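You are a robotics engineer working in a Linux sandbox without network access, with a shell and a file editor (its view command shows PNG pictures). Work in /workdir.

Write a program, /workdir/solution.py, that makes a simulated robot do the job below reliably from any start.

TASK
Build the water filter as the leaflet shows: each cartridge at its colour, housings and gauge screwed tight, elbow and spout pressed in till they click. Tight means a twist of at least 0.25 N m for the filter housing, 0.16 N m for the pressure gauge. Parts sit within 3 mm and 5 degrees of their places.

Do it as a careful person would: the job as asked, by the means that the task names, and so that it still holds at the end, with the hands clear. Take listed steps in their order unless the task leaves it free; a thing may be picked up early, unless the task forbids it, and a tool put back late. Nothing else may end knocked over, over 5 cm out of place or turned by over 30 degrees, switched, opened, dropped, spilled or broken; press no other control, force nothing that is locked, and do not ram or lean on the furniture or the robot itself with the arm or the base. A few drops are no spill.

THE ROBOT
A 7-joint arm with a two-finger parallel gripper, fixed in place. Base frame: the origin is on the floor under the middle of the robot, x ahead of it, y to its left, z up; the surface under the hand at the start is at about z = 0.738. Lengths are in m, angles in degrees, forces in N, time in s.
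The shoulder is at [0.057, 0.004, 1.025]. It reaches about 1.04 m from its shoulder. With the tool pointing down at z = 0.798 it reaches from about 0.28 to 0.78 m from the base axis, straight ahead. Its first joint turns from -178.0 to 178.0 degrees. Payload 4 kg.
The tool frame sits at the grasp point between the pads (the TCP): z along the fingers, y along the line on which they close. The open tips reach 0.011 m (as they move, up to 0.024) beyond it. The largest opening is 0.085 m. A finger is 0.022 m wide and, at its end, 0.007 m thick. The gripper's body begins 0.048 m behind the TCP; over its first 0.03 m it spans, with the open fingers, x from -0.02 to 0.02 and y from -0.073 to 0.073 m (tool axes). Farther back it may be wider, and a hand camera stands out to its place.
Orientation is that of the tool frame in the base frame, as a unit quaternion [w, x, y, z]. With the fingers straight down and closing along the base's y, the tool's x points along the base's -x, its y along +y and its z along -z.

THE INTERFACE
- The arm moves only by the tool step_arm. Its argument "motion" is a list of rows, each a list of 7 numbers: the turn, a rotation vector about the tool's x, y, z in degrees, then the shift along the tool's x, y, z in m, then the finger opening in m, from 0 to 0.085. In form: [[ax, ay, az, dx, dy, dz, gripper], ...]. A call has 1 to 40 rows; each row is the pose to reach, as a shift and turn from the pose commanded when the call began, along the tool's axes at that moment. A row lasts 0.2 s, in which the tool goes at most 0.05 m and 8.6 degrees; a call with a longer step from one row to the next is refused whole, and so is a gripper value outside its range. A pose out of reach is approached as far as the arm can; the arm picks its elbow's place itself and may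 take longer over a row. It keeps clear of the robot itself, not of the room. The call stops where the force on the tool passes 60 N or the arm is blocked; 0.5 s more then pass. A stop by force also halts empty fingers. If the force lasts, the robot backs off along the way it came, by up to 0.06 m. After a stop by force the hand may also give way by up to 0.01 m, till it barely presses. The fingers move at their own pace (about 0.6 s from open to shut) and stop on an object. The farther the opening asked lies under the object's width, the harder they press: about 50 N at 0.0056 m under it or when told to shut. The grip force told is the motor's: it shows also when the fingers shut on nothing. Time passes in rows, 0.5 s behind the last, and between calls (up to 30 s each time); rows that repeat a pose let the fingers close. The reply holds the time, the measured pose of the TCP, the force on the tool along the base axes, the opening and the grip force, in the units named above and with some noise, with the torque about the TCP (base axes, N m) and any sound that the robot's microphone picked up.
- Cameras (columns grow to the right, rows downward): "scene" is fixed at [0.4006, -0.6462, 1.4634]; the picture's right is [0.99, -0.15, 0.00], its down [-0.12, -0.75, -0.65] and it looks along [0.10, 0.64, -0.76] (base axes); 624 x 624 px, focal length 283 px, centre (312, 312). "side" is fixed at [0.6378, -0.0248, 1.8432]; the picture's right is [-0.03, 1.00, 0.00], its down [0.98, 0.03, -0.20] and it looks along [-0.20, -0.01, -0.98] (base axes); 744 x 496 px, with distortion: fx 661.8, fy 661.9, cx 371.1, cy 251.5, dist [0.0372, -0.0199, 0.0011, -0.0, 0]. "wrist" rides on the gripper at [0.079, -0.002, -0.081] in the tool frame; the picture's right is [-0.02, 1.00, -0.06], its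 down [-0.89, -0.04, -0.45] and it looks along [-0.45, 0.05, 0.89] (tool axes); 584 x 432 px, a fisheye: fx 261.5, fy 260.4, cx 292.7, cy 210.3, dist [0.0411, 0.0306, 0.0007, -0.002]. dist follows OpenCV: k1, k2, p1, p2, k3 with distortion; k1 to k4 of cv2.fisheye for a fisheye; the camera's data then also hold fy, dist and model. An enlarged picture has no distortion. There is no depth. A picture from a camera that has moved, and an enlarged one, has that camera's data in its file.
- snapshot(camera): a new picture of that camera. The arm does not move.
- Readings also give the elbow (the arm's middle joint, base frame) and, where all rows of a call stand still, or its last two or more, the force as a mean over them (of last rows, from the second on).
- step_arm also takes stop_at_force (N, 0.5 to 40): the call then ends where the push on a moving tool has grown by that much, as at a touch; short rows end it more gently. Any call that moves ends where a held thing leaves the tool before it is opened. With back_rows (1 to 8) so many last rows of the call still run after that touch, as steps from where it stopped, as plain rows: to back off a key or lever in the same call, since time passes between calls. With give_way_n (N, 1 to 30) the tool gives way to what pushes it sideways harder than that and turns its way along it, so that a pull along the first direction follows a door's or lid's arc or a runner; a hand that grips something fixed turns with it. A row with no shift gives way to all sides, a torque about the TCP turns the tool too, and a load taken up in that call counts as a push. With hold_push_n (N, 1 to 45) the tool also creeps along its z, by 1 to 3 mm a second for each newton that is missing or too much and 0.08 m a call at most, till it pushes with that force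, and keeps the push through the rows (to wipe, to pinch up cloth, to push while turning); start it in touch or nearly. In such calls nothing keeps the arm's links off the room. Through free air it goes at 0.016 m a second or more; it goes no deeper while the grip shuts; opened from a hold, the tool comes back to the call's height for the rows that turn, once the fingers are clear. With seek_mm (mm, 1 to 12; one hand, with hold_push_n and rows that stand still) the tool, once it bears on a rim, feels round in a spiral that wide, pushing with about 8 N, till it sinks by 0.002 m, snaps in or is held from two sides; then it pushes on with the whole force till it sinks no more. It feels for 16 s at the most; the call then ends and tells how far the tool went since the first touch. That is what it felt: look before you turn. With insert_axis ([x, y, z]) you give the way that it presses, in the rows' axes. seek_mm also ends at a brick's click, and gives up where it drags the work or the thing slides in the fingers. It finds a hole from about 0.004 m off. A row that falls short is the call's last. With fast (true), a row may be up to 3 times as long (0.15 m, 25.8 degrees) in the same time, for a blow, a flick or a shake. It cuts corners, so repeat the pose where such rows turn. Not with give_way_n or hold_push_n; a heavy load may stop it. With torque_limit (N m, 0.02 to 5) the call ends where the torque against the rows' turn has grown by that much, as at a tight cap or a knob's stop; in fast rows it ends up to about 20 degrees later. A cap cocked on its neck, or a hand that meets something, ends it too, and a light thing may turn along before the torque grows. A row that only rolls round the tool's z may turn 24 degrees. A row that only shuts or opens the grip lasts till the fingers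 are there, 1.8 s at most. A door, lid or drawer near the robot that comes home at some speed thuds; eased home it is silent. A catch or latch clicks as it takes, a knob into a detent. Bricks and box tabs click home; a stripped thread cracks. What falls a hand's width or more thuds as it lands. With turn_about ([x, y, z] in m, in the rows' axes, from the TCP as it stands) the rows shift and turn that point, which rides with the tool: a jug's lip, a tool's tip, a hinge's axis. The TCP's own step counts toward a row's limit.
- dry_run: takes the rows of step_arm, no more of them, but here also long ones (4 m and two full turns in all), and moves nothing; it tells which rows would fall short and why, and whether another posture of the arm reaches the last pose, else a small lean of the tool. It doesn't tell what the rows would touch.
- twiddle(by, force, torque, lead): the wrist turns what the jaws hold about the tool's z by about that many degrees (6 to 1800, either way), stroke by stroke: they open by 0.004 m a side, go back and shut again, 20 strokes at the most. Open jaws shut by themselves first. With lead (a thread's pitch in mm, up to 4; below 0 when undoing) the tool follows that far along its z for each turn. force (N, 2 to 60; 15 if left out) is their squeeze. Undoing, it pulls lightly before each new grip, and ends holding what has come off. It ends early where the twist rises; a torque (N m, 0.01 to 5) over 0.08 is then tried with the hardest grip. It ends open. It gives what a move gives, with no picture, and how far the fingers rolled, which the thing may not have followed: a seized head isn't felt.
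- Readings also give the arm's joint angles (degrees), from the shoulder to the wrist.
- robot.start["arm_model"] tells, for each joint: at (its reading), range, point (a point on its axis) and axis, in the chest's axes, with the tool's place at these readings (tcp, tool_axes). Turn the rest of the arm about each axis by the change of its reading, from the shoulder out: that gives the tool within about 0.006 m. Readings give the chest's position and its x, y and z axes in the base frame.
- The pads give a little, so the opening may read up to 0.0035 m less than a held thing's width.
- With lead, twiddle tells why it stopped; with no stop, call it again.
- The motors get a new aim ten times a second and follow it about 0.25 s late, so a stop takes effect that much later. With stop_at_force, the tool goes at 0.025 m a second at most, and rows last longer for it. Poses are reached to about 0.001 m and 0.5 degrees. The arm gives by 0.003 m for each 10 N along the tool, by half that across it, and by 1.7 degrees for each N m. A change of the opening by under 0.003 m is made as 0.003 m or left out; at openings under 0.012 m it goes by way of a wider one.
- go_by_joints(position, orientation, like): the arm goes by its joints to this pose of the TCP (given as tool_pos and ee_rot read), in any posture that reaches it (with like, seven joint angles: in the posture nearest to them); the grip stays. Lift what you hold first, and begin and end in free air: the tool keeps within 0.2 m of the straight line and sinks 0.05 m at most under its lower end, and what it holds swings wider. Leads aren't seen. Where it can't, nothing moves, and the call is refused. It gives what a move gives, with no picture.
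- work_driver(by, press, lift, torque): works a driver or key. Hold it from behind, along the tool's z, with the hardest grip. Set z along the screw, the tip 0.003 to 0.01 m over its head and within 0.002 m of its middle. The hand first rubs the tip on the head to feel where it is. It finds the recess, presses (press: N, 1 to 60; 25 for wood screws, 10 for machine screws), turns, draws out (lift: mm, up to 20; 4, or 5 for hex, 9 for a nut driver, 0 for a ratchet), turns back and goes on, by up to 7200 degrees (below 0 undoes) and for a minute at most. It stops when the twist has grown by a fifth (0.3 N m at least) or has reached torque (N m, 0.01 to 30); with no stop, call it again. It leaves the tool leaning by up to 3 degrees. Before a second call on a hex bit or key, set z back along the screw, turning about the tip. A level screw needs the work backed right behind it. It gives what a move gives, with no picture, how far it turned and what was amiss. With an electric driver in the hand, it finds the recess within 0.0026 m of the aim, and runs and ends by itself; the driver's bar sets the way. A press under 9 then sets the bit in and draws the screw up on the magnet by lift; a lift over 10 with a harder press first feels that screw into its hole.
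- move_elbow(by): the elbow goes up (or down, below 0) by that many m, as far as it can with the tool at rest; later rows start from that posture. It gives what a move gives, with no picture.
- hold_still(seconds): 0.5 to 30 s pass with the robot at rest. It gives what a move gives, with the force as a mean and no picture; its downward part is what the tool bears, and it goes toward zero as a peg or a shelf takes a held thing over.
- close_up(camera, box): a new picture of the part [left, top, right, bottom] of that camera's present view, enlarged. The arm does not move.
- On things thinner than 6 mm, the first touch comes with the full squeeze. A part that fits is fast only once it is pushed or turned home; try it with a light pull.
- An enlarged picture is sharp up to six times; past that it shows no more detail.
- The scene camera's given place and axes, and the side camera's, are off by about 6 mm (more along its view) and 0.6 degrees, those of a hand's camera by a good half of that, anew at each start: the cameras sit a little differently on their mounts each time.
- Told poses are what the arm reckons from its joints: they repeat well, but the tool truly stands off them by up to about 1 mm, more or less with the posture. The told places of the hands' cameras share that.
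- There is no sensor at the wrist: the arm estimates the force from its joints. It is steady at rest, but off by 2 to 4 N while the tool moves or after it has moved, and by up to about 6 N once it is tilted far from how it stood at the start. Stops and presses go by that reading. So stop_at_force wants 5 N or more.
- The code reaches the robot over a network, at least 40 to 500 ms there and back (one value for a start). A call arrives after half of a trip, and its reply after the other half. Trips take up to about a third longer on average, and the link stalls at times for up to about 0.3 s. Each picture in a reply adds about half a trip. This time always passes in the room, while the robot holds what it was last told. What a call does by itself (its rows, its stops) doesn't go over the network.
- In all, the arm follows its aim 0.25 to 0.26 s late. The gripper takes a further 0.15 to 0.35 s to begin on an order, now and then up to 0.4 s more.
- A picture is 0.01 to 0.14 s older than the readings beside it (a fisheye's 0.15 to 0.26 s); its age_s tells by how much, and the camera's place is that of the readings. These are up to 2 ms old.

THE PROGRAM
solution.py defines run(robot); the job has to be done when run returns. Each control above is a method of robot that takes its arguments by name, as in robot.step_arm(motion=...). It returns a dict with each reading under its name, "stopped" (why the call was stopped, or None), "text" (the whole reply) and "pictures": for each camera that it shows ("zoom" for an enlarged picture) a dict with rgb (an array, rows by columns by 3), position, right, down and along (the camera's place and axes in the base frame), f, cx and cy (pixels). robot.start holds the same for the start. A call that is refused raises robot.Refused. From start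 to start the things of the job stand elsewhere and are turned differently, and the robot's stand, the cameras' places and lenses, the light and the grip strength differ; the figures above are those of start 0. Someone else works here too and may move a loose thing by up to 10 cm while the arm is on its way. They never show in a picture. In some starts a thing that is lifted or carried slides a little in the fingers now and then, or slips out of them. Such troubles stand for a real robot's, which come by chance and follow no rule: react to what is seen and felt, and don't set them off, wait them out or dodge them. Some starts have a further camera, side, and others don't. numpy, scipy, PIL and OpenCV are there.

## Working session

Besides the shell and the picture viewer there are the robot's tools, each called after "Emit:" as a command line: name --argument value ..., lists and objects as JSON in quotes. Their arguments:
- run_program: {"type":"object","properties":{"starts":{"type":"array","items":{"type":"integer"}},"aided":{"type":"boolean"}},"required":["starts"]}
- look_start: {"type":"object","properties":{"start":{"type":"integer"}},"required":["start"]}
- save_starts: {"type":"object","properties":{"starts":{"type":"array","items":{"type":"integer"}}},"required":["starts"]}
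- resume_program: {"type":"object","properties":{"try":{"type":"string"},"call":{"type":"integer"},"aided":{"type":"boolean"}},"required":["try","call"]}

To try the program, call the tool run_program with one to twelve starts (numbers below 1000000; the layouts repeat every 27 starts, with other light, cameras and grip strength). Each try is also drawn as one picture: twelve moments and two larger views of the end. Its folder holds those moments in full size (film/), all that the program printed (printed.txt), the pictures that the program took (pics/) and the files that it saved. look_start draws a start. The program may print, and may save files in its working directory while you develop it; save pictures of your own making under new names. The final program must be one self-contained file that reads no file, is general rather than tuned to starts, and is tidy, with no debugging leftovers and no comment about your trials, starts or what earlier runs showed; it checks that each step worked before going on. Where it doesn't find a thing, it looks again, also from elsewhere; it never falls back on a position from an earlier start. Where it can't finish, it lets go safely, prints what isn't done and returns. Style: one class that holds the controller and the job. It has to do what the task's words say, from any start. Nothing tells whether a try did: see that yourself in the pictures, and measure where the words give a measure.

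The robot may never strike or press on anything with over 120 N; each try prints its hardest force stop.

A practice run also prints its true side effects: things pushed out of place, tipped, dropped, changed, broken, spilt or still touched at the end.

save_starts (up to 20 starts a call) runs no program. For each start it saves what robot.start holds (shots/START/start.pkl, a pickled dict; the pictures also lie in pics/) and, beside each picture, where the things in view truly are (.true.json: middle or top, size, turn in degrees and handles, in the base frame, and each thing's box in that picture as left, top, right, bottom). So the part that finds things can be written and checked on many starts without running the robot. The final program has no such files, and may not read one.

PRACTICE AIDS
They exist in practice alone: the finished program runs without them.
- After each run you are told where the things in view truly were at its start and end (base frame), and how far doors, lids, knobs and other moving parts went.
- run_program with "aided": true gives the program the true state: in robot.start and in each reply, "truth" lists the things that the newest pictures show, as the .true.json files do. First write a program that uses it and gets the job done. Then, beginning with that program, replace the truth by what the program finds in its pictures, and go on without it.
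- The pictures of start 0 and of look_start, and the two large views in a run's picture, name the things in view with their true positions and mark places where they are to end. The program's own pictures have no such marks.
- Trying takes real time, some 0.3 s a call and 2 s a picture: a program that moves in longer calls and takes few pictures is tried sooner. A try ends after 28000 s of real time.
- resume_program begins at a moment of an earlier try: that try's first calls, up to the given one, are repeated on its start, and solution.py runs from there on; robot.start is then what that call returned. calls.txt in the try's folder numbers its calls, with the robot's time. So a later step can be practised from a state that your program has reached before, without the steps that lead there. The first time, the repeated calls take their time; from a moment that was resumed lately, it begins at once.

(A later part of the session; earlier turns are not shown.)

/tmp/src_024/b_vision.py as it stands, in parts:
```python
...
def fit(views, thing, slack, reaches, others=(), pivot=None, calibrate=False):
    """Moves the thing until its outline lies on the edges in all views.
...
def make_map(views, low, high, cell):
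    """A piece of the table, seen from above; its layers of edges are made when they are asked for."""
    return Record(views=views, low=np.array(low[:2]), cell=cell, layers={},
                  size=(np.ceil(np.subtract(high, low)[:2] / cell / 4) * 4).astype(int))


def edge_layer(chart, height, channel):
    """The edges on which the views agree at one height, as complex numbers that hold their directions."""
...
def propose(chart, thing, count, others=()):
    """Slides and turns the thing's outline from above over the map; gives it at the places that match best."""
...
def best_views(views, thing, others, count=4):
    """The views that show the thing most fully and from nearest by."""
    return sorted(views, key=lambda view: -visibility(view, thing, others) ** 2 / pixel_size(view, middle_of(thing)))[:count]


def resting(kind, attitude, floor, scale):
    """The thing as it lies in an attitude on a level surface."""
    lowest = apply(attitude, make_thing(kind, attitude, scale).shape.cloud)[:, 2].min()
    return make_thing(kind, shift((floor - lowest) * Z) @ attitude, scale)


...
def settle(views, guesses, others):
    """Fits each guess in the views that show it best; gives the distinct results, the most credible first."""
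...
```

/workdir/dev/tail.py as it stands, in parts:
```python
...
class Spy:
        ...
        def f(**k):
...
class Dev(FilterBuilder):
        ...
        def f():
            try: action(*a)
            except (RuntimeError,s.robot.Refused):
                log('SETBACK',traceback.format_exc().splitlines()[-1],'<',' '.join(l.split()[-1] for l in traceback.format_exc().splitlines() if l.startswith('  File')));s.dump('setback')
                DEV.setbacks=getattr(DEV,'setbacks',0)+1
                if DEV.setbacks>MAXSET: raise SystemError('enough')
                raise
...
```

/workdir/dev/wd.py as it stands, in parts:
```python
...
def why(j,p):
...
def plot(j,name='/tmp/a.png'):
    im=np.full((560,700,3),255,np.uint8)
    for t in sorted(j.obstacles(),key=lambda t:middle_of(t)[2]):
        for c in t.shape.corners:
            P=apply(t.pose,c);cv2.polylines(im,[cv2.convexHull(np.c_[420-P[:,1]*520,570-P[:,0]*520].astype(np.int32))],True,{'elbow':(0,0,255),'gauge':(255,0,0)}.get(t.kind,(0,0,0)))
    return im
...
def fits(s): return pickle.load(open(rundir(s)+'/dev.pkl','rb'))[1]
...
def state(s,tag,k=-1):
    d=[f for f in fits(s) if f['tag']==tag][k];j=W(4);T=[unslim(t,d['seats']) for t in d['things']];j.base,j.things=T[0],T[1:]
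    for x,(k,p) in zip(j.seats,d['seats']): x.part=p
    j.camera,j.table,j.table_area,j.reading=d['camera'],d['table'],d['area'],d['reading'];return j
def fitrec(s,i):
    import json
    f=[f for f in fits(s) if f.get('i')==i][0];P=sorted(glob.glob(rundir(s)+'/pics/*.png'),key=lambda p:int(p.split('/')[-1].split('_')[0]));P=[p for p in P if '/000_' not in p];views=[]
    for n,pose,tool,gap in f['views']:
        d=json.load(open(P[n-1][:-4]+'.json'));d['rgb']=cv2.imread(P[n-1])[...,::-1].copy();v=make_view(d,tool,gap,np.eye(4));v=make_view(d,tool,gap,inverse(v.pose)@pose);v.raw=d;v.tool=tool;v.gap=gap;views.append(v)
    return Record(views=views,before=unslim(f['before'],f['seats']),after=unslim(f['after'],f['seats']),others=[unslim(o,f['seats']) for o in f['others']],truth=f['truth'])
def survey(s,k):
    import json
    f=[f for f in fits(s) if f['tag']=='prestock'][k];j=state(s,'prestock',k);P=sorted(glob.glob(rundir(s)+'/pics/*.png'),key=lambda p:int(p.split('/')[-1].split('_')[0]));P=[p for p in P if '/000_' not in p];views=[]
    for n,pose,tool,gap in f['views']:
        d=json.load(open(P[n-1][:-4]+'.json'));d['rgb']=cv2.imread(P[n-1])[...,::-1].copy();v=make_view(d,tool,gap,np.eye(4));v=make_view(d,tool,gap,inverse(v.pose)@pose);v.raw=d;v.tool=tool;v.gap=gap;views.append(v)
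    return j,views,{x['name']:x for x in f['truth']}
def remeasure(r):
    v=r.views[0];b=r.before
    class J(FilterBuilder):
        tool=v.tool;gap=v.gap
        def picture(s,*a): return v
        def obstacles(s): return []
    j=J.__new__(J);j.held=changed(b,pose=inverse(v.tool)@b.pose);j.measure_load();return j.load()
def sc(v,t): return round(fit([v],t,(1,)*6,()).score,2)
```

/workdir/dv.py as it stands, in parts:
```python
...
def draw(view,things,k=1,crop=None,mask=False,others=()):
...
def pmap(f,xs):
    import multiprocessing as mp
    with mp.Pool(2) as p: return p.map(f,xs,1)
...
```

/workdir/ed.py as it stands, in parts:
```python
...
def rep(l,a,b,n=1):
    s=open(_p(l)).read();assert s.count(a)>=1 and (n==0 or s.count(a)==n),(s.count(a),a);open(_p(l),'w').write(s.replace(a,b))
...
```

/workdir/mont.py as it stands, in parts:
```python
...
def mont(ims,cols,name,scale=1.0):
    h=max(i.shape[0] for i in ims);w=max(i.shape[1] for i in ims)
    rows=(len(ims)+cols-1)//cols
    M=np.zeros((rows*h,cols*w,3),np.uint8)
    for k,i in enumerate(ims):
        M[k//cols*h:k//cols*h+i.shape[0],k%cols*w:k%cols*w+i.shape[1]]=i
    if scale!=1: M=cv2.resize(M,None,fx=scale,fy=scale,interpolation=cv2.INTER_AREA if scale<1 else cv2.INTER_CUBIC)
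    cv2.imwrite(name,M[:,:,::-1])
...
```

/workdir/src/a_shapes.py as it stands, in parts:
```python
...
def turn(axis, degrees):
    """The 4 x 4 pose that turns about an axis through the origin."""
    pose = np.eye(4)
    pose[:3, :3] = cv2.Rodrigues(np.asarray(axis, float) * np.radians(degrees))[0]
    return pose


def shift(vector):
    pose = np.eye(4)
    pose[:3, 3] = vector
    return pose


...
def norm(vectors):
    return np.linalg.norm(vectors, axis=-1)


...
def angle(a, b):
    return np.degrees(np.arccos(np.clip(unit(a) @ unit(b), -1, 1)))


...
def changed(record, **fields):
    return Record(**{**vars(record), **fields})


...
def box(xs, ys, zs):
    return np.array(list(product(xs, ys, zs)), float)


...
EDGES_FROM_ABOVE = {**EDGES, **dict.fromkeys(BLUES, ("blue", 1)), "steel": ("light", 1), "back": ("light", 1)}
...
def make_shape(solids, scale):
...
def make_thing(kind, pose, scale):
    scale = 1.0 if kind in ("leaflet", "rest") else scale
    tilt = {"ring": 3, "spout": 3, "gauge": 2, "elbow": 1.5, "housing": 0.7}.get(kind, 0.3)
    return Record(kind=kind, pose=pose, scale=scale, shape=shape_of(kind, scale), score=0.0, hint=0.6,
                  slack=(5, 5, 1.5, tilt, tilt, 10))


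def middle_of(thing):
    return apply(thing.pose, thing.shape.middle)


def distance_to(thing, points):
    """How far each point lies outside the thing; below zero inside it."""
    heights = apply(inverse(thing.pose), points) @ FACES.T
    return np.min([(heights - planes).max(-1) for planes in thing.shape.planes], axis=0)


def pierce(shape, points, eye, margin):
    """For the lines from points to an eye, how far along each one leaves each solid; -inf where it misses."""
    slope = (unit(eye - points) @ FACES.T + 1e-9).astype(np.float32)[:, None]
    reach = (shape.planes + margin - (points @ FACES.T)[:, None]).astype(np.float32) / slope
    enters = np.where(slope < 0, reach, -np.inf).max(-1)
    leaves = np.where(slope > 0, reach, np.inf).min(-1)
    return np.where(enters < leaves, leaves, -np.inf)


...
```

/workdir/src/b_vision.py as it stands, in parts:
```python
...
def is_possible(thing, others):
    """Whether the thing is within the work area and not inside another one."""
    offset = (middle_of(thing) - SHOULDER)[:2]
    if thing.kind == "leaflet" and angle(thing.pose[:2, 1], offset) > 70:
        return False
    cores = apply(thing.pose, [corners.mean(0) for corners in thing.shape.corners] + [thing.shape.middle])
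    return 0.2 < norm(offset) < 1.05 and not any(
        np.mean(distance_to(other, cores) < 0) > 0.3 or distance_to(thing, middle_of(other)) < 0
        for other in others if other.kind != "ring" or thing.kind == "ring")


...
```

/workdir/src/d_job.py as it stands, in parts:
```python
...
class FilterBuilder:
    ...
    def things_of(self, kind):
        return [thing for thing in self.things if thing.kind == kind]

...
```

View /tmp/a.png

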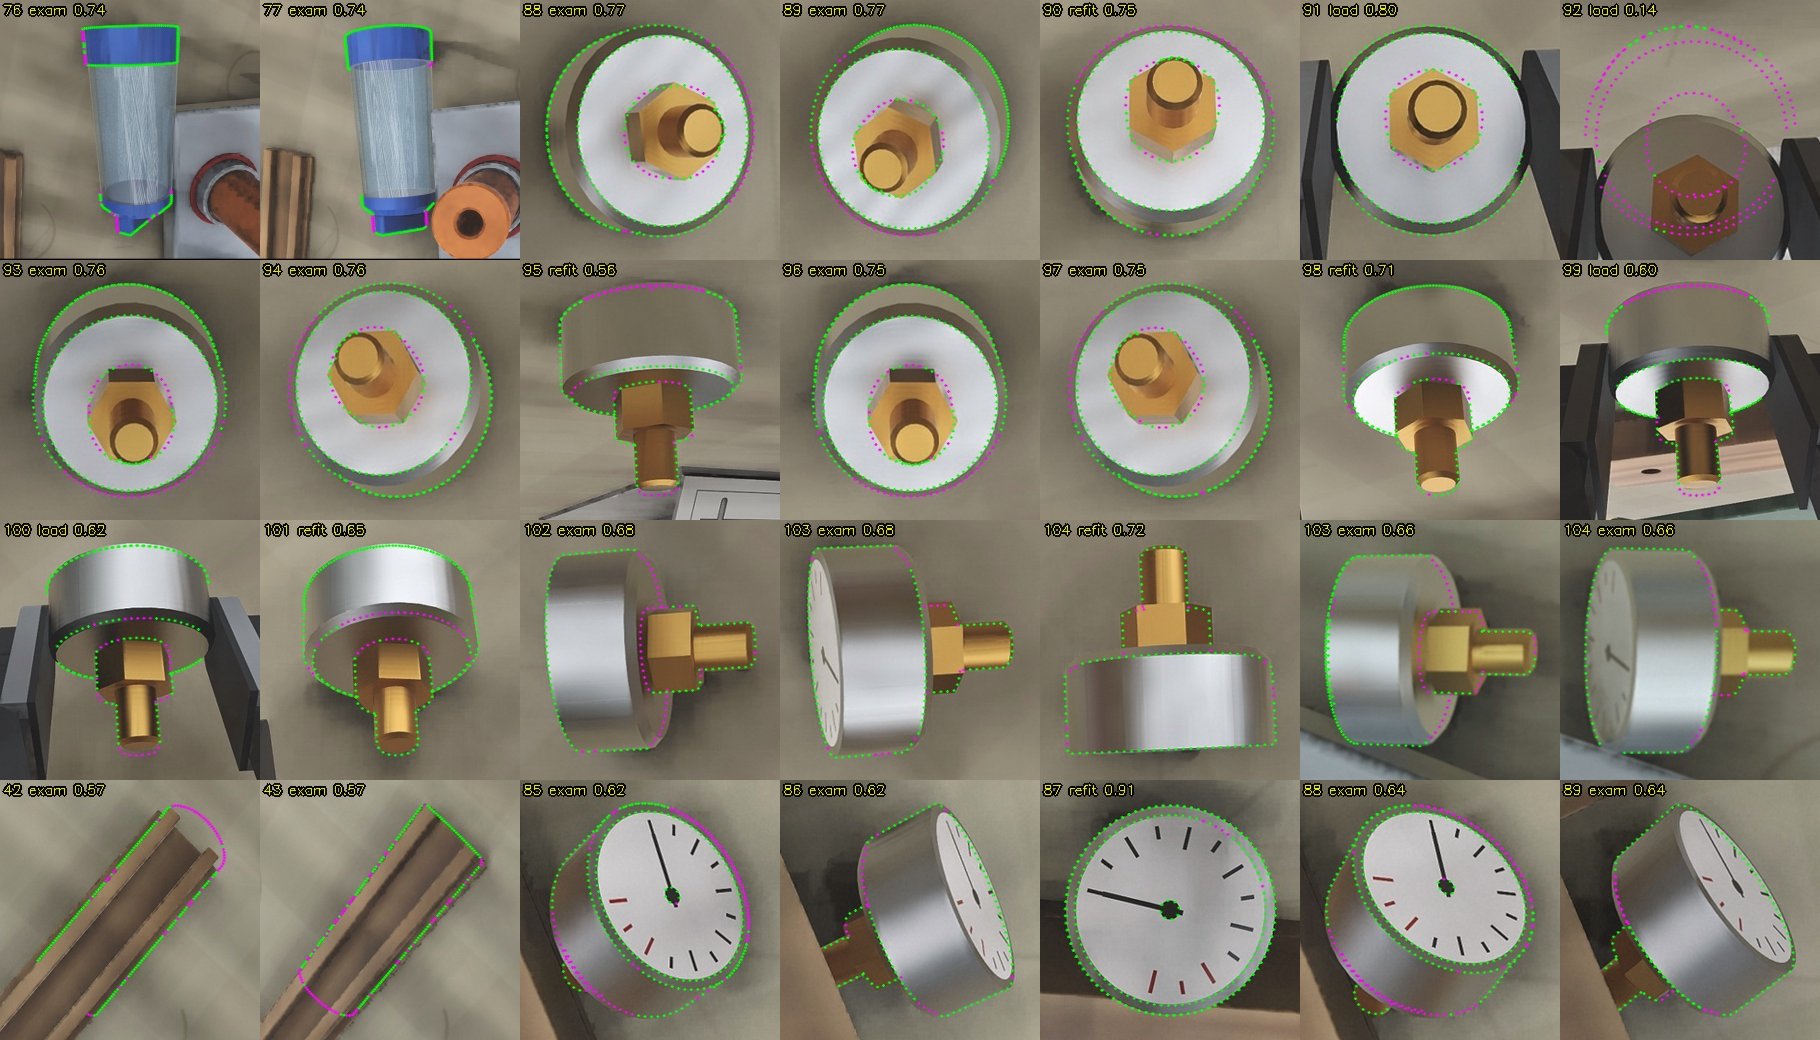

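```bash
cd /workdir && cat > /tmp/t1.py <<'E'
exec(open('/workdir/dev/wd.py').read())
r=fitrec(55,92);v=r.views[0];b=r.before
print(sc(v,b),sc(v,r.after))
j=state(55,'next',[i for i,f in enumerate([f for f in fits(55) if f['tag']=='next']) if f['t']<1490][-1])
others=[o for o in j.obstacles() if o.kind!='gauge']
print(fit([v],b,(1,)*6,(),others).score,fit([v],r.after,(1,)*6,(),others).score)
x=remeasure(r);print(sc(v,x),(middle_of(x)-middle_of(b))*1e3)
m=fit([v],b,(1,)*6,()).matches[0]
for mat in set(m.materials): k=m.materials==mat;print(mat,k.sum(),m.strength[k].mean().round(2),np.median(abs(m.offset[k]*m.size*1e3)).round(2))
mont([draw(v,[b]),draw(v,[r.after],others=others),draw(v,[x])],3,'/tmp/a.png')
E
./py /tmp/t1.py
```

```text
0.44 0.14
0.0 0.31398296651510016
0.71 [-0.2172 -0.0868 -0.7152]
back 65 0.87 0.63
steel 60 0.98 0.56
brass 40 0.87 0.53
```

View /tmp/a.png

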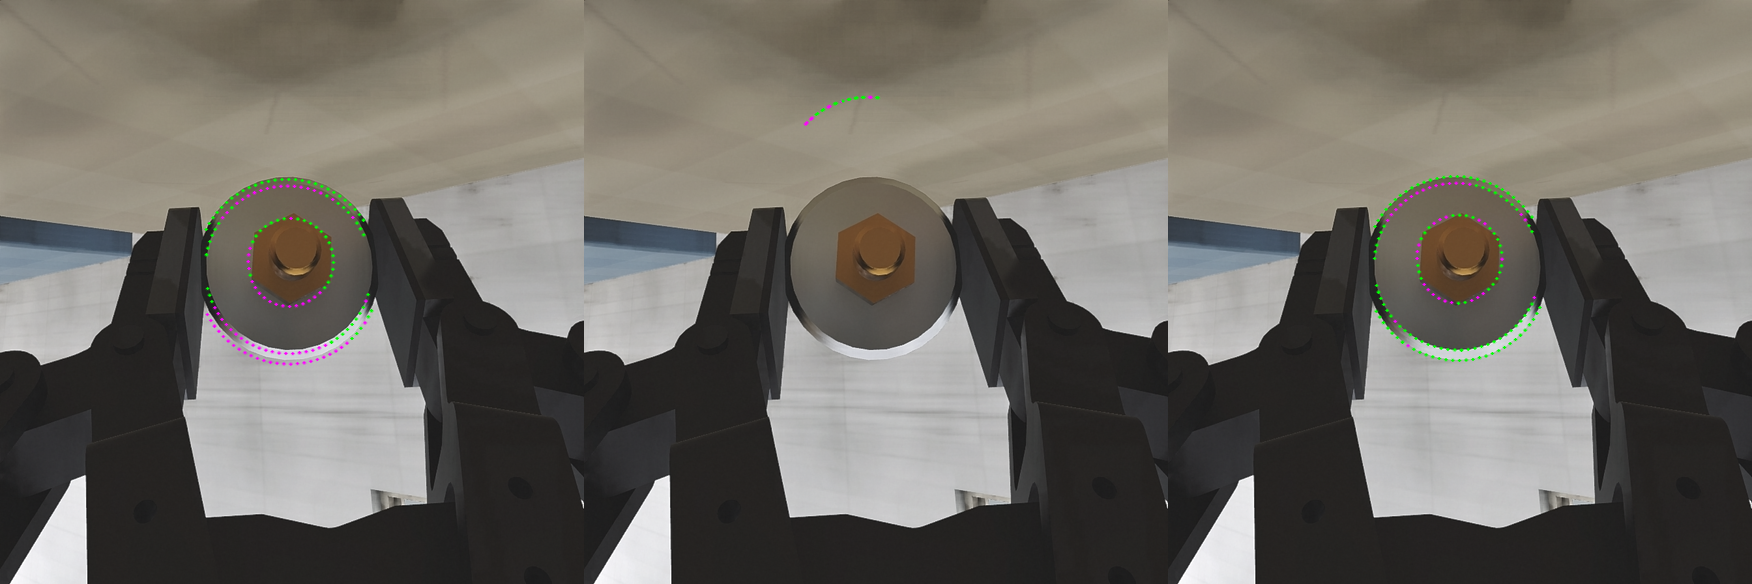

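```bash
cd /workdir && cp -r src /tmp/src_025 && cat ed.py && cat > /tmp/e.py <<'E'
from ed import *
rep('a','return np.where(enters < leaves, leaves, -np.inf)','return np.where(enters < np.minimum(leaves, norm(eye - points)[:, None]), leaves, -np.inf)')
rep('b','''    return 0.2 < norm(offset) < 1.05 and not any(
        np.mean(distance_to(other, cores) < 0) > 0.3 or''','''    depths = -distance_to(thing, cores)
    return 0.2 < norm(offset) < 1.05 and not any(
        np.mean(distance_to(other, cores) < depths / 2) > 0.3 or''')
E
PYTHONPATH=. python /tmp/e.py; cat > /tmp/t1.py <<'E'
exec(open('/workdir/dev/wd.py').read())
ims=[]
for s in (60,65,62):
    j,views,T=survey(s,-1)
    t=[x for n,x in T.items() if 'spout' in n][0];print(s,t)
    g=make_thing('spout',np.eye(4),j.base.scale);g.pose=shift(t['centre']-g.shape.middle)
    for v in best_views(views,g,[j.base],5): ims.append(draw(v,[changed(g,pose=g.pose)],crop=330,others=[changed(g,kind='x',shape=make_shape([(None,box((-200,200),(-200,200),(-200,300)))],1))]))
mont(ims,5,'/tmp/a.png')
E
./py /tmp/t1.py
```

```text
# rep(file_letter, old, new) ; fn(file_letter, name, new_text) replaces a whole def
import glob,re
def _p(l): return glob.glob(f'/workdir/src/{l}_*.py')[0] if len(l)==1 else l
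def rep(l,a,b,n=1):
    s=open(_p(l)).read();assert s.count(a)>=1 and (n==0 or s.count(a)==n),(s.count(a),a);open(_p(l),'w').write(s.replace(a,b))
def fn(l,name,text):
    s=open(_p(l)).read();m=re.search(rf'^( *)def {name}\(.*\n(?:(?:\1 +.*)?\n)*',s,re.M);old=m.group(0)
    open(_p(l),'w').write(s[:m.start()]+(text.strip('\n')+old[len(old.rstrip('\n')):] if text else '')+s[m.end():])
60 {'name': 'swan-neck spout', 'centre': [0.708, 0.175, 0.777], 'size': [0.019, 0.072, 0.163], 'yaw': 168.0, 'tilt': 114, 'foot_top_z': [0.735, 0.819]}
65 {'name': 'swan-neck spout', 'centre': [0.481, 0.194, 0.78], 'size': [0.017, 0.067, 0.151], 'yaw': 49.0, 'tilt': 114, 'foot_top_z': [0.741, 0.818]}
62 {'name': 'swan-neck spout', 'centre': [0.582, -0.061, 0.764], 'size': [0.018, 0.069, 0.156], 'yaw': -69.0, 'tilt': 78, 'foot_top_z': [0.739, 0.79]}
```

View /tmp/a.png

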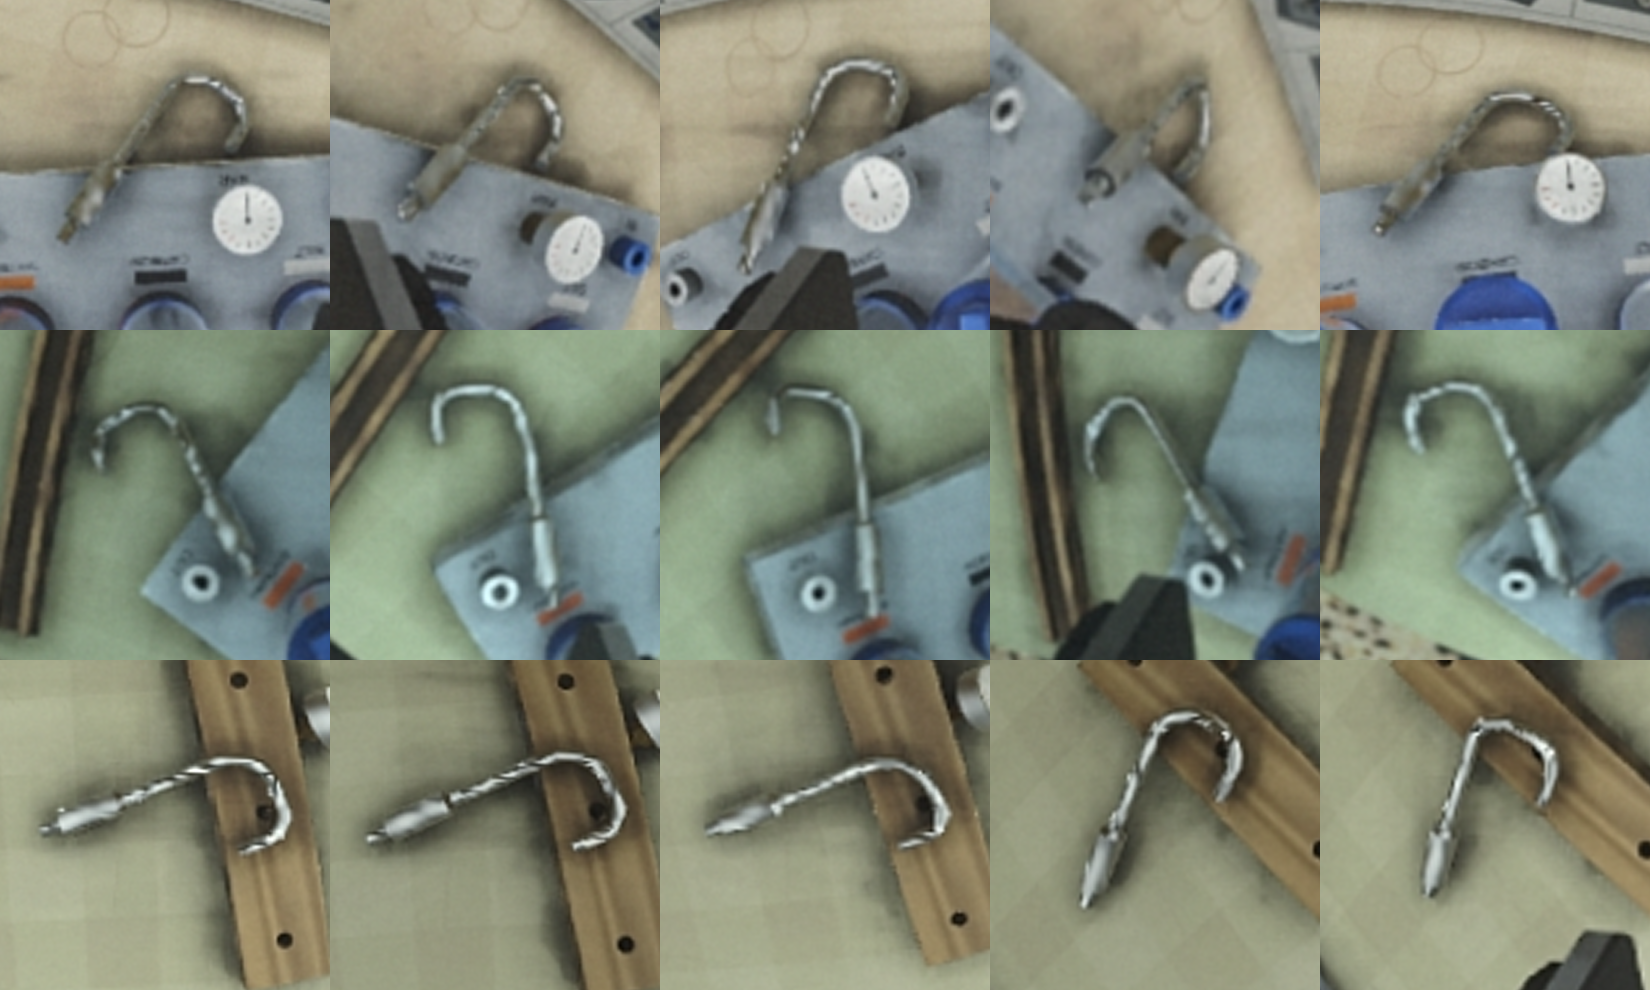

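```bash
cd /workdir && cat > /tmp/t1.py <<'E'
exec(open('/workdir/dev/wd.py').read())
def f(a):
    s,ch=a
    j,views,T=survey(s,-1);j=state(s,'stock',-1);out=[]
    t=[x for n,x in T.items() if 'spout' in n][0];c=np.array(t['centre'])
    others=[o for o in j.obstacles() if o.kind!='spout']
    if ch=='rgb': EDGES_FROM_ABOVE.pop('steel',0)
    else: EDGES_FROM_ABOVE['steel']=('light',1)
    chart=make_map(views,(.25,-.5),(.95,.65),.003);t0=time.time()
    models=[resting('spout',turn(Y,tilt)@turn(Z,spin),j.table,j.base.scale) for tilt in (68,80,92,104,116) for spin in (0,180,25,-25,155,205)]
    G=sorted((g for m in models for g in propose(chart,m,3,others)),key=lambda g:-g.hint)
    out.append((s,ch,round(time.time()-t0)))
    for i,g in enumerate(G):
        d=norm(middle_of(g)-c)
        if i<3 or d<.025 and len(out)<9:
            r=settle(views,[changed(g,slack=(5,5,8,10,10,10))],others);r=r[0] if r else g
            out.append((i,round(g.hint,2),int(d*1e3),round(angle(g.pose[:3,2],Z)),'->',round(r.score,2),int(norm(middle_of(r)-c)*1e3),round(angle(r.pose[:3,2],Z))))
    return out
for o in pmap(f,[(s,ch) for s in (60,65,62) for ch in ('light','rgb')]): print(*o)
E
./py /tmp/t1.py | sed 's/np.float64//g'
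```

```text
(60, 'light', 5) (0, 0.36, 183, 68, '->', 0.36, 183, 67) (1, 0.36, 154, 68, '->', 0.38, 153, 67) (2, 0.34, 173, 68, '->', 0.37, 174, 73)
(60, 'rgb', 5) (0, 0.54, 265, 80, '->', 0.41, 265, 75) (1, 0.53, 203, 80, '->', 0.41, 200, 86) (2, 0.51, 266, 104, '->', 0.44, 266, 107)
(65, 'light', 5) (0, 0.51, 2, 116, '->', 0.46, 1, 114) (1, 0.37, 305, 80, '->', 0.39, 306, 80) (2, 0.37, 304, 80, '->', 0.37, 306, 82) (11, 0.34, 6, 116, '->', 0.41, 4, 121) (22, 0.32, 12, 104, '->', 0.42, 10, 103) (26, 0.31, 5, 104, '->', 0.44, 5, 104) (42, 0.27, 4, 116, '->', 0.32, 3, 115) (45, 0.26, 22, 116, '->', 0.26, 23, 121)
(65, 'rgb', 5) (0, 0.49, 120, 104, '->', 0.37, 120, 102) (1, 0.48, 2, 116, '->', 0.46, 1, 114) (2, 0.47, 472, 104, '->', 0.47, 473, 107) (44, 0.4, 9, 116, '->', 0.46, 10, 118) (46, 0.4, 12, 104, '->', 0.42, 10, 103) (74, 0.37, 2, 104, '->', 0.43, 4, 106) (85, 0.33, 9, 116, '->', 0.39, 1, 116)
(62, 'light', 5) (0, 0.58, 3, 80, '->', 0.44, 1, 76) (1, 0.47, 9, 80, '->', 0.42, 5, 82) (2, 0.39, 2, 68, '->', 0.41, 4, 66) (28, 0.32, 16, 104, '->', 0.34, 15, 102) (64, 0.26, 18, 116, '->', 0.27, 20, 114)
(62, 'rgb', 5) (0, 0.54, 528, 80, '->', 0.44, 529, 80) (1, 0.53, 515, 92, '->', 0.47, 517, 95) (2, 0.53, 533, 92, '->', 0.42, 535, 91) (6, 0.51, 9, 80, '->', 0.42, 5, 82) (7, 0.51, 2, 80, '->', 0.42, 2, 76) (25, 0.46, 3, 68, '->', 0.46, 3, 71) (36, 0.43, 12, 68, '->', 0.46, 12, 73) (48, 0.42, 14, 68, '->', 0.4, 9, 66)
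```

```bash
cd /workdir && ./lg 62 2215 2223 | cut -c1-150; cat > /tmp/t1.py <<'E'
exec(open('/workdir/dev/wd.py').read())
D={60:(.653,.27),65:(.461,.162),62:(.6,-.05)}
def f(a):
    s,ch,cell=a
    j,views,T=survey(s,-1);j=state(s,'stock',-1);out=[]
    t=[x for n,x in T.items() if 'spout' in n][0];c=np.array(t['centre'])
    others=[o for o in j.obstacles() if o.kind!='spout']
    if ch=='rgb': EDGES_FROM_ABOVE.pop('steel',0)
    else: EDGES_FROM_ABOVE['steel']=('light',1)
    chart=make_map(views,np.array(D[s])-.2,np.array(D[s])+.2,cell);t0=time.time()
    models=[resting('spout',turn(Y,tilt)@turn(Z,spin),j.table,j.base.scale) for tilt in (68,80,92,104,116) for spin in (0,180,25,-25,155,205)]
    G=sorted((g for m in models for g in propose(chart,m,6,others)),key=lambda g:-g.hint)
    out.append((s,ch,cell,round(time.time()-t0)))
    for i,g in enumerate(G):
        d=norm(middle_of(g)-c)
        if i<1 or d<.025 and len(out)<4:
            r=settle(views,[changed(g,slack=(5,5,8,10,10,10))],others);r=r[0] if r else g
            out.append((i,round(g.hint,2),int(d*1e3),round(angle(g.pose[:3,2],Z)),'->',round(r.score,2),int(norm(middle_of(r)-c)*1e3),round(angle(r.pose[:3,2],Z))))
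    im=[(abs(edge_layer(chart,j.table+h,ch))*255).clip(0,255).astype(np.uint8) for h in (.01,.04)]
    return out,[cv2.resize(np.dstack([i]*3),(300,300)) for i in im]
R=pmap(f,[(s,'rgb',c) for s in (60,65,62) for c in (.003,.002)])
for o,_ in R: print(*o)
mont([i for _,im in R for i in im],4,'/tmp/a.png')
E
./py /tmp/t1.py | sed 's/np.float64//g'
```

```text
2215.4 #126 load spout sc 0.46 moved [-0.3 -0.1 0.1] [0.4 0.2 0.0] err [-1.2 0.9 -0.3] tilt 93.2/93 yaw 144.9/119.0
2222.2 .go_b [ -7 41 -1 71 -1 73 -75] p [590.8 -44.3 910.2] F [-2.9 0.5 1.4] Tz -0.15 g 0.0 HEARD thud STOP the held thing left the tool; the commande
2222.2 SETBACK RuntimeError: the spout slipped out of the fingers < f mount_next mount_next mount_next put hover travel travel swing note
(60, 'rgb', 0.003, 2) (0, 0.53, 265, 80, '->', 0.41, 265, 76) (89, 0.34, 4, 116, '->', 0.58, 0, 113) (161, 0.31, 14, 104, '->', 0.43, 18, 104)
(60, 'rgb', 0.002, 4) (0, 0.46, 263, 80, '->', 0.37, 262, 80) (62, 0.32, 4, 116, '->', 0.58, 0, 113) (163, 0.27, 12, 116, '->', 0.47, 10, 117)
(65, 'rgb', 0.003, 2) (0, 0.49, 119, 104, '->', 0.37, 121, 103) (1, 0.48, 2, 116, '->', 0.47, 1, 114) (22, 0.39, 13, 104, '->', 0.45, 13, 105)
(65, 'rgb', 0.002, 4) (0, 0.48, 2, 116, '->', 0.47, 1, 114) (2, 0.4, 12, 104, '->', 0.42, 10, 102) (3, 0.39, 6, 116, '->', 0.41, 5, 120)
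(62, 'rgb', 0.003, 2) (0, 0.5, 2, 80, '->', 0.43, 4, 76) (1, 0.5, 9, 80, '->', 0.42, 5, 82) (2, 0.46, 2, 68, '->', 0.45, 1, 69)
(62, 'rgb', 0.002, 4) (0, 0.5, 2, 80, '->', 0.44, 1, 76) (1, 0.47, 6, 80, '->', 0.39, 5, 79) (2, 0.44, 9, 80, '->', 0.45, 9, 84)
```

View /tmp/a.png

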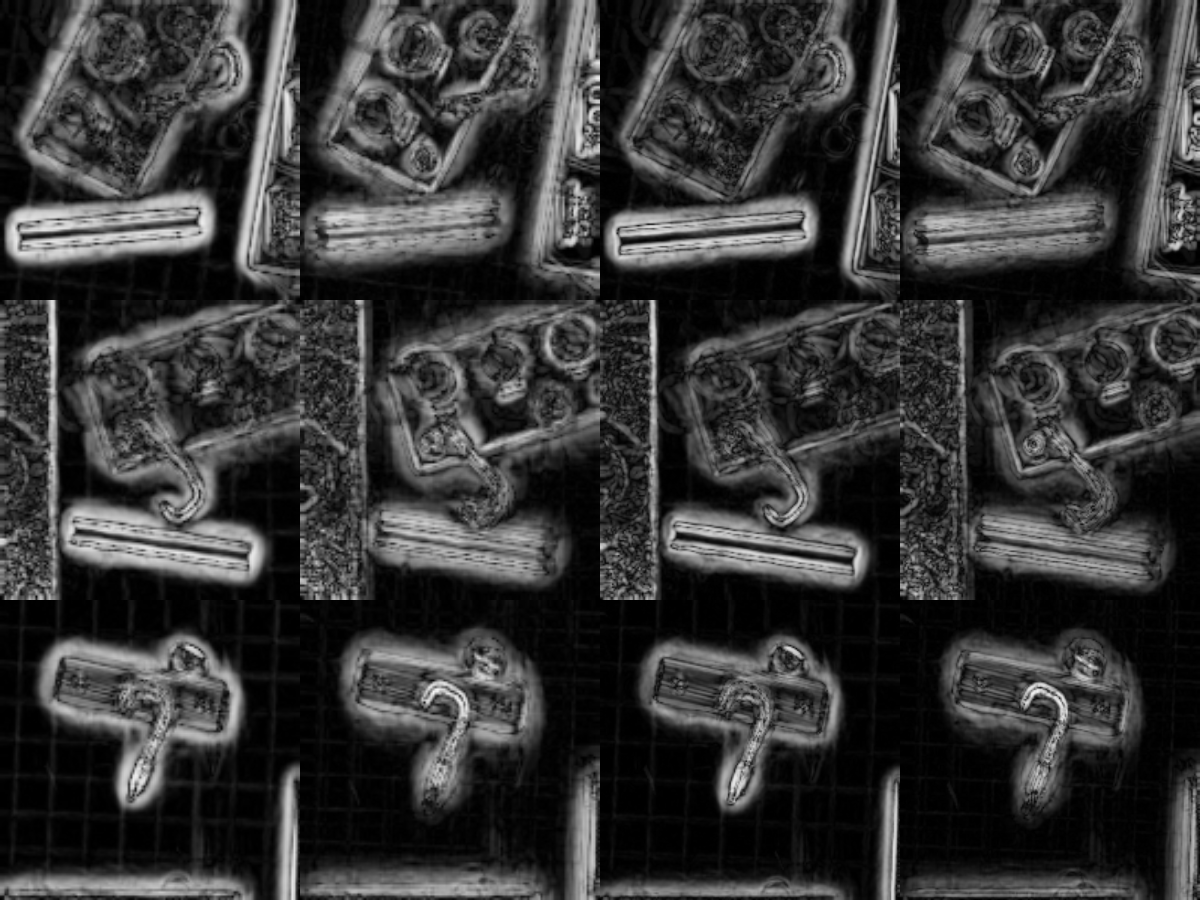

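```bash
cd /workdir && cat > /tmp/t1.py <<'E'
exec(open('/workdir/dev/wd.py').read())
ims=[]
for s,t,kind in ((55,994.6,'housing'),(56,1687.4,'gauge'),(62,1499.8,'gauge')):
    k=[i for i,f in enumerate([f for f in fits(s) if f['tag']=='setback']) if abs(f['t']-t)<1][0];j=state(s,'setback',k)
    why(j,j.things_of(kind)[0]);ims.append(plot(j))
mont(ims,3,'/tmp/a.png')
E
./py /tmp/t1.py | sed 's/np.float64//g'
```

```text
housing at [615 268 768] r 0.62 tilt 90 axis rel -179 low -0.4 [('base', 1), ('rest', 46), ('leaflet', 61)]
   1 2 reach 2 ok 0 [][('base', (-24.1))]
   2 2 reach 2 ok 0 [][('table', (-9.6)), ('base', (-25.1))]
   3 2 reach 2 ok 0 [][('base', (-17.4))]
   4 2 reach 2 ok 0 [][('base', (-14.4))]
   5 2 reach 2 ok 0 [][('base', (-18.6))]
   6 2 reach 2 ok 0 [][('base', (-16.1))]
   7 2 reach 2 ok 0 [][('base', (-10.1))]
   8 2 reach 0 ok 0 []
   9 2 reach 0 ok 0 []
gauge at [673  81 760] r 0.62 tilt 90 axis rel 92 low -0.5 [('base', 0), ('leaflet', 99)]
   2 2 reach 2 ok 0 [][('base', (-20.2))]
   3 2 reach 2 ok 0 [][('base', (-20.3))]
   4 2 reach 2 ok 0 [][('base', (-31.6))]
   5 2 reach 2 ok 0 [][('base', (-31.6))]
   6 2 reach 2 ok 0 [][('base', (-12.1))]
   7 2 reach 2 ok 0 [][('base', (-11.6))]
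   8 2 reach 2 ok 0 [][('base', (-9.9))]
   9 2 reach 2 ok 0 [][('base', (-9.8))]
   10 2 reach 2 ok 0 [][('base', (-10.8))]
gauge at [ 647 -160  756] r 0.61 tilt 56 axis rel -44 low -0.1 [('block', 0), ('spout', 35)]
   0 4 reach 0 ok 0 []
   2 4 reach 0 ok 0 []
   3 2 reach 0 ok 0 []
   4 2 reach 2 ok 0 [][('spout', (-19.7))]
   5 2 reach 2 ok 0 [][('spout', (-11.0))]
   6 2 reach 2 ok 0 [][('spout', (-11.2))]
   7 2 reach 2 ok 0 [][('block', (0.9)), ('spout', (-13.6))]
   8 2 reach 2 ok 0 [][('block', (-11.2)), ('spout', (-13.9))]
```

View /tmp/a.png

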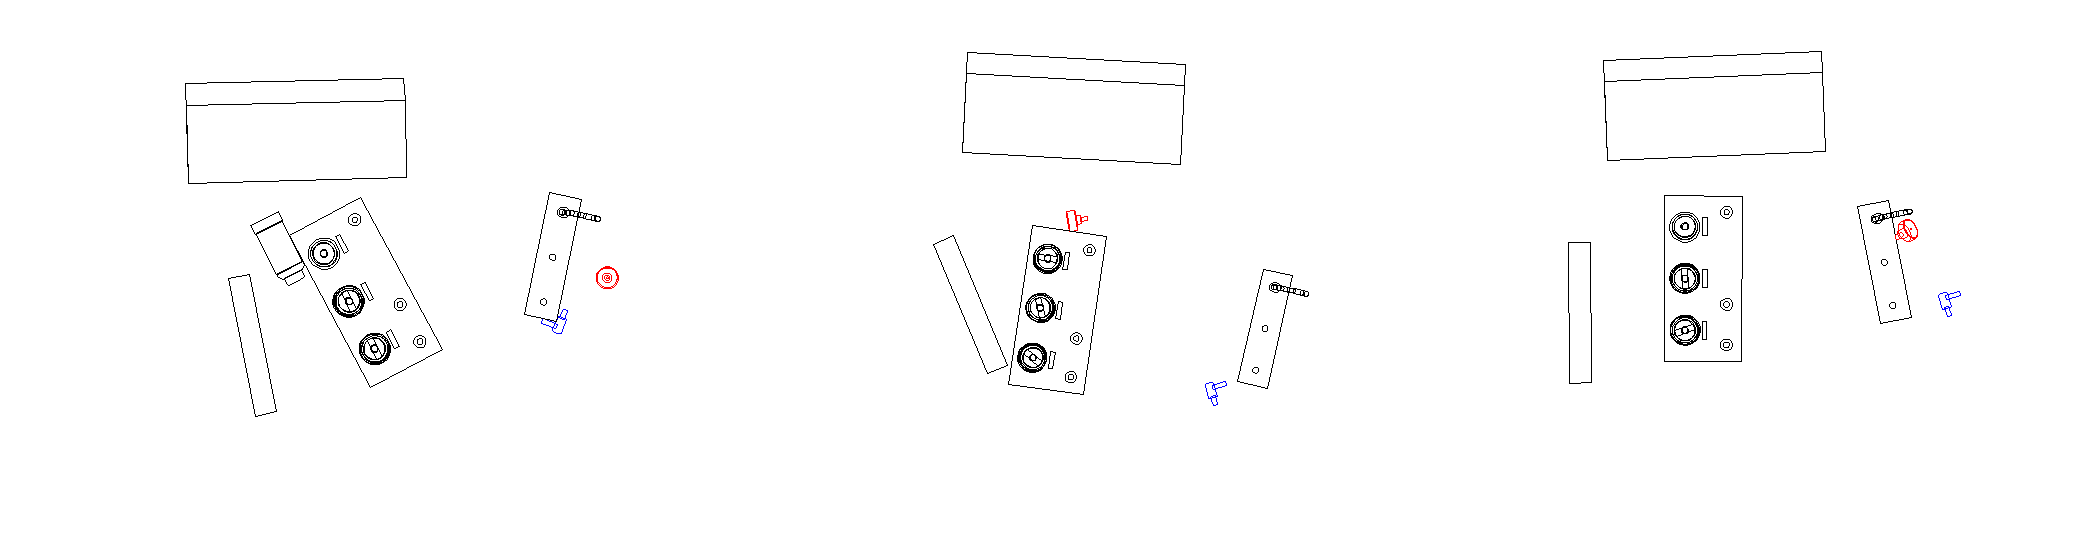

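```bash
cd /workdir && grep -H "FAILED" runs/02[45]*/log.txt | sed 's/runs\///; s/\/log.txt//' | cut -c1-60; cat > /tmp/t1.py <<'E'
exec(open('/workdir/dev/wd.py').read())
ims=[]
for s,i in ((55,64),(56,54),(56,55),(56,83)):
    r=fitrec(s,i);x=fit(r.views,r.before,(4, 4, 0.7, 0.1, 0.1, 2), (10, 7, 5, 3, 2, 1.5, 1),r.others)
    print(s,i,round(x.score,2),(x.pose-r.before.pose)[:3,3]*1e3,[(mat,int((m.materials==mat).sum())) for m in x.matches for mat in set(m.materials)])
    ims.append(draw(r.views[0],[x],others=r.others,k=.8))
mont(ims,4,'/tmp/a.png')
E
./py /tmp/t1.py | sed 's/np.str_//g'
```

```text
024_start34: 667.0   #64 FAILED base sc 0.08 moved [0.0 0.0 
024_start34: 704.2   #65 FAILED base sc 0.09 moved [0.0 0.0 
024_start34: 742.5   #66 FAILED base sc 0.08 moved [0.0 0.0 
024_start34: 779.5   #67 FAILED base sc 0.10 moved [0.0 0.0 
024_start43: 728.7   #62 FAILED base sc 0.18 moved [0.0 0.0 
024_start43: 765.8   #63 FAILED base sc 0.22 moved [0.0 0.0 
024_start43: 803.0   #64 FAILED base sc 0.25 moved [0.0 0.0 
024_start43: 839.8   #65 FAILED base sc 0.26 moved [0.0 0.0 
024_start44:1360.8   #82 FAILED base sc 0.28 moved [0.0 0.0 
024_start44:1399.3   #83 FAILED base sc 0.16 moved [0.0 0.0 
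024_start44:1455.5   #84 FAILED base sc 0.18 moved [0.0 0.0 
024_start44:1494.7   #85 FAILED base sc 0.23 moved [0.0 0.0 
025_start55: 735.1   #64 FAILED base sc 0.00 moved [0.0 0.0 
025_start56: 772.5   #54 FAILED base sc 0.36 moved [0.0 0.0 
025_start56: 841.1   #55 FAILED base sc 0.47 moved [0.0 0.0 
025_start56:1223.6   #83 FAILED base sc 0.35 moved [0.0 0.0 
025_start59:1805.5   #114 FAILED base sc 0.43 moved [0.0 0.0
025_start64: 638.5   #53 FAILED base sc 0.48 moved [0.0 0.0 
025_start64: 778.5   #58 FAILED base sc 0.00 moved [0.0 0.0 
025_start64: 815.6   #59 FAILED base sc 0.00 moved [0.0 0.0 
025_start64:1524.3   #87 FAILED gauge sc 0.07 moved [0.0 0.0
025_start68: 863.0   #69 FAILED base sc 0.20 moved [0.0 0.0 
025_start68: 913.4   #74 FAILED base sc 0.00 moved [0.0 0.0 
025_start68: 948.4   #75 FAILED base sc 0.00 moved [0.0 0.0 
025_start68:1889.0   #132 FAILED base sc 0.00 moved [0.0 0.0
025_start68:1947.1   #133 FAILED base sc 0.00 moved [0.0 0.0
55 64 0.0 [0. 0. 0.] []
56 54 0.54 [ 0.6818 -0.5395  0.0214] [(('hole'), 14), (('plate'), 6)]
56 55 0.55 [-0.5593 -0.1138  0.0656] [(('hole'), 12), (('plate'), 6)]
56 83 0.5 [ 0.5339 -0.1683  0.2233] [(('hole'), 47), (('plate'), 13)]
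```

View /tmp/a.png

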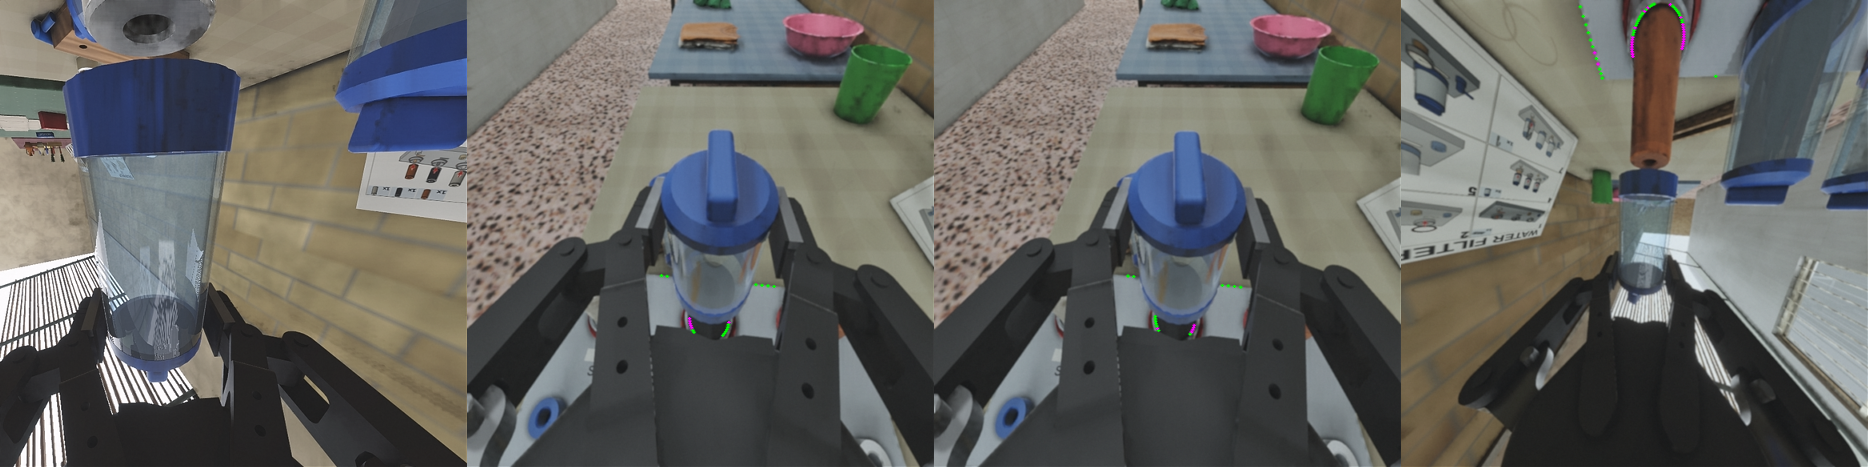

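```bash
cd /workdir && grep -H "FAILED" runs/02*/log.txt | sed 's/runs\///; s/\/log.txt//; s/moved.*err//; s/  */ /g' | awk '{gsub(/[][]/," "); x=$8;y=$9; if (x*x+y*y>9) print}' | cut -c1-120; grep -H "has moved\|isn't where" runs/02[0-4]*/log.txt | sed 's/runs\///; s/\/log.txt//' | cut -c1-90;  grep -H " exam " runs/02*/log.txt | sed 's/runs\///; s/\/log.txt:/ /; s/  */ /g' | awk '{gsub(/[][]/," "); x=$9;y=$10; if (x*x+y*y>225) print}' | cut -c1-120 | head -20
```

```text
021_start13: 385.6 #22 FAILED elbow sc 0.10  -3.5 6.7 0.7  tilt 2.5/0 yaw 13.9/41.0
021_start24: 686.3 #30 FAILED base sc 0.14   0.9 -6.0 -20.8  tilt 0.1/8 yaw -89.2/-89.0
021_start9: 332.4 #17 FAILED elbow sc 0.02   4.9 -2.6 -0.4  tilt 0.0/0 yaw -123.3/-96.0
021_start9: 482.4 #28 FAILED base sc 0.11   -1.5 -10.0 -23.5  tilt 0.0/10 yaw -101.3/-102.0
022_start3: 941.9 #72 FAILED housing sc 0.10  -7.4 -1.9 0.6  tilt 89.9/91
025_start64:1524.3 #87 FAILED gauge sc 0.07   61.2 -11.3 0.7  tilt 179.8/180
025_start68: 863.0 #69 FAILED base sc 0.20   1.8 10.5 2.0  tilt 0.1/0 yaw 5.1/-1.0
025_start68: 913.4 #74 FAILED base sc 0.00   1.8 10.5 2.0  tilt 0.1/0 yaw 5.1/-1.0
021_start13: 385.6 SETBACK RuntimeError: the elbow has moved < build mount_next mount_next
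023_start12: 488.9 SETBACK RuntimeError: the ring isn't where it was seen < f mount_next m
024_start44: 431.6 SETBACK RuntimeError: the ring isn't where it was seen < f mount_next m
024_start44 549.4 #26 exam ring sc 0.52 moved  -31.5 -2.9 -2.3    98.8 -8.1 -47.6  err   590.1 -831.9 6.3  tilt 57.0/0
```

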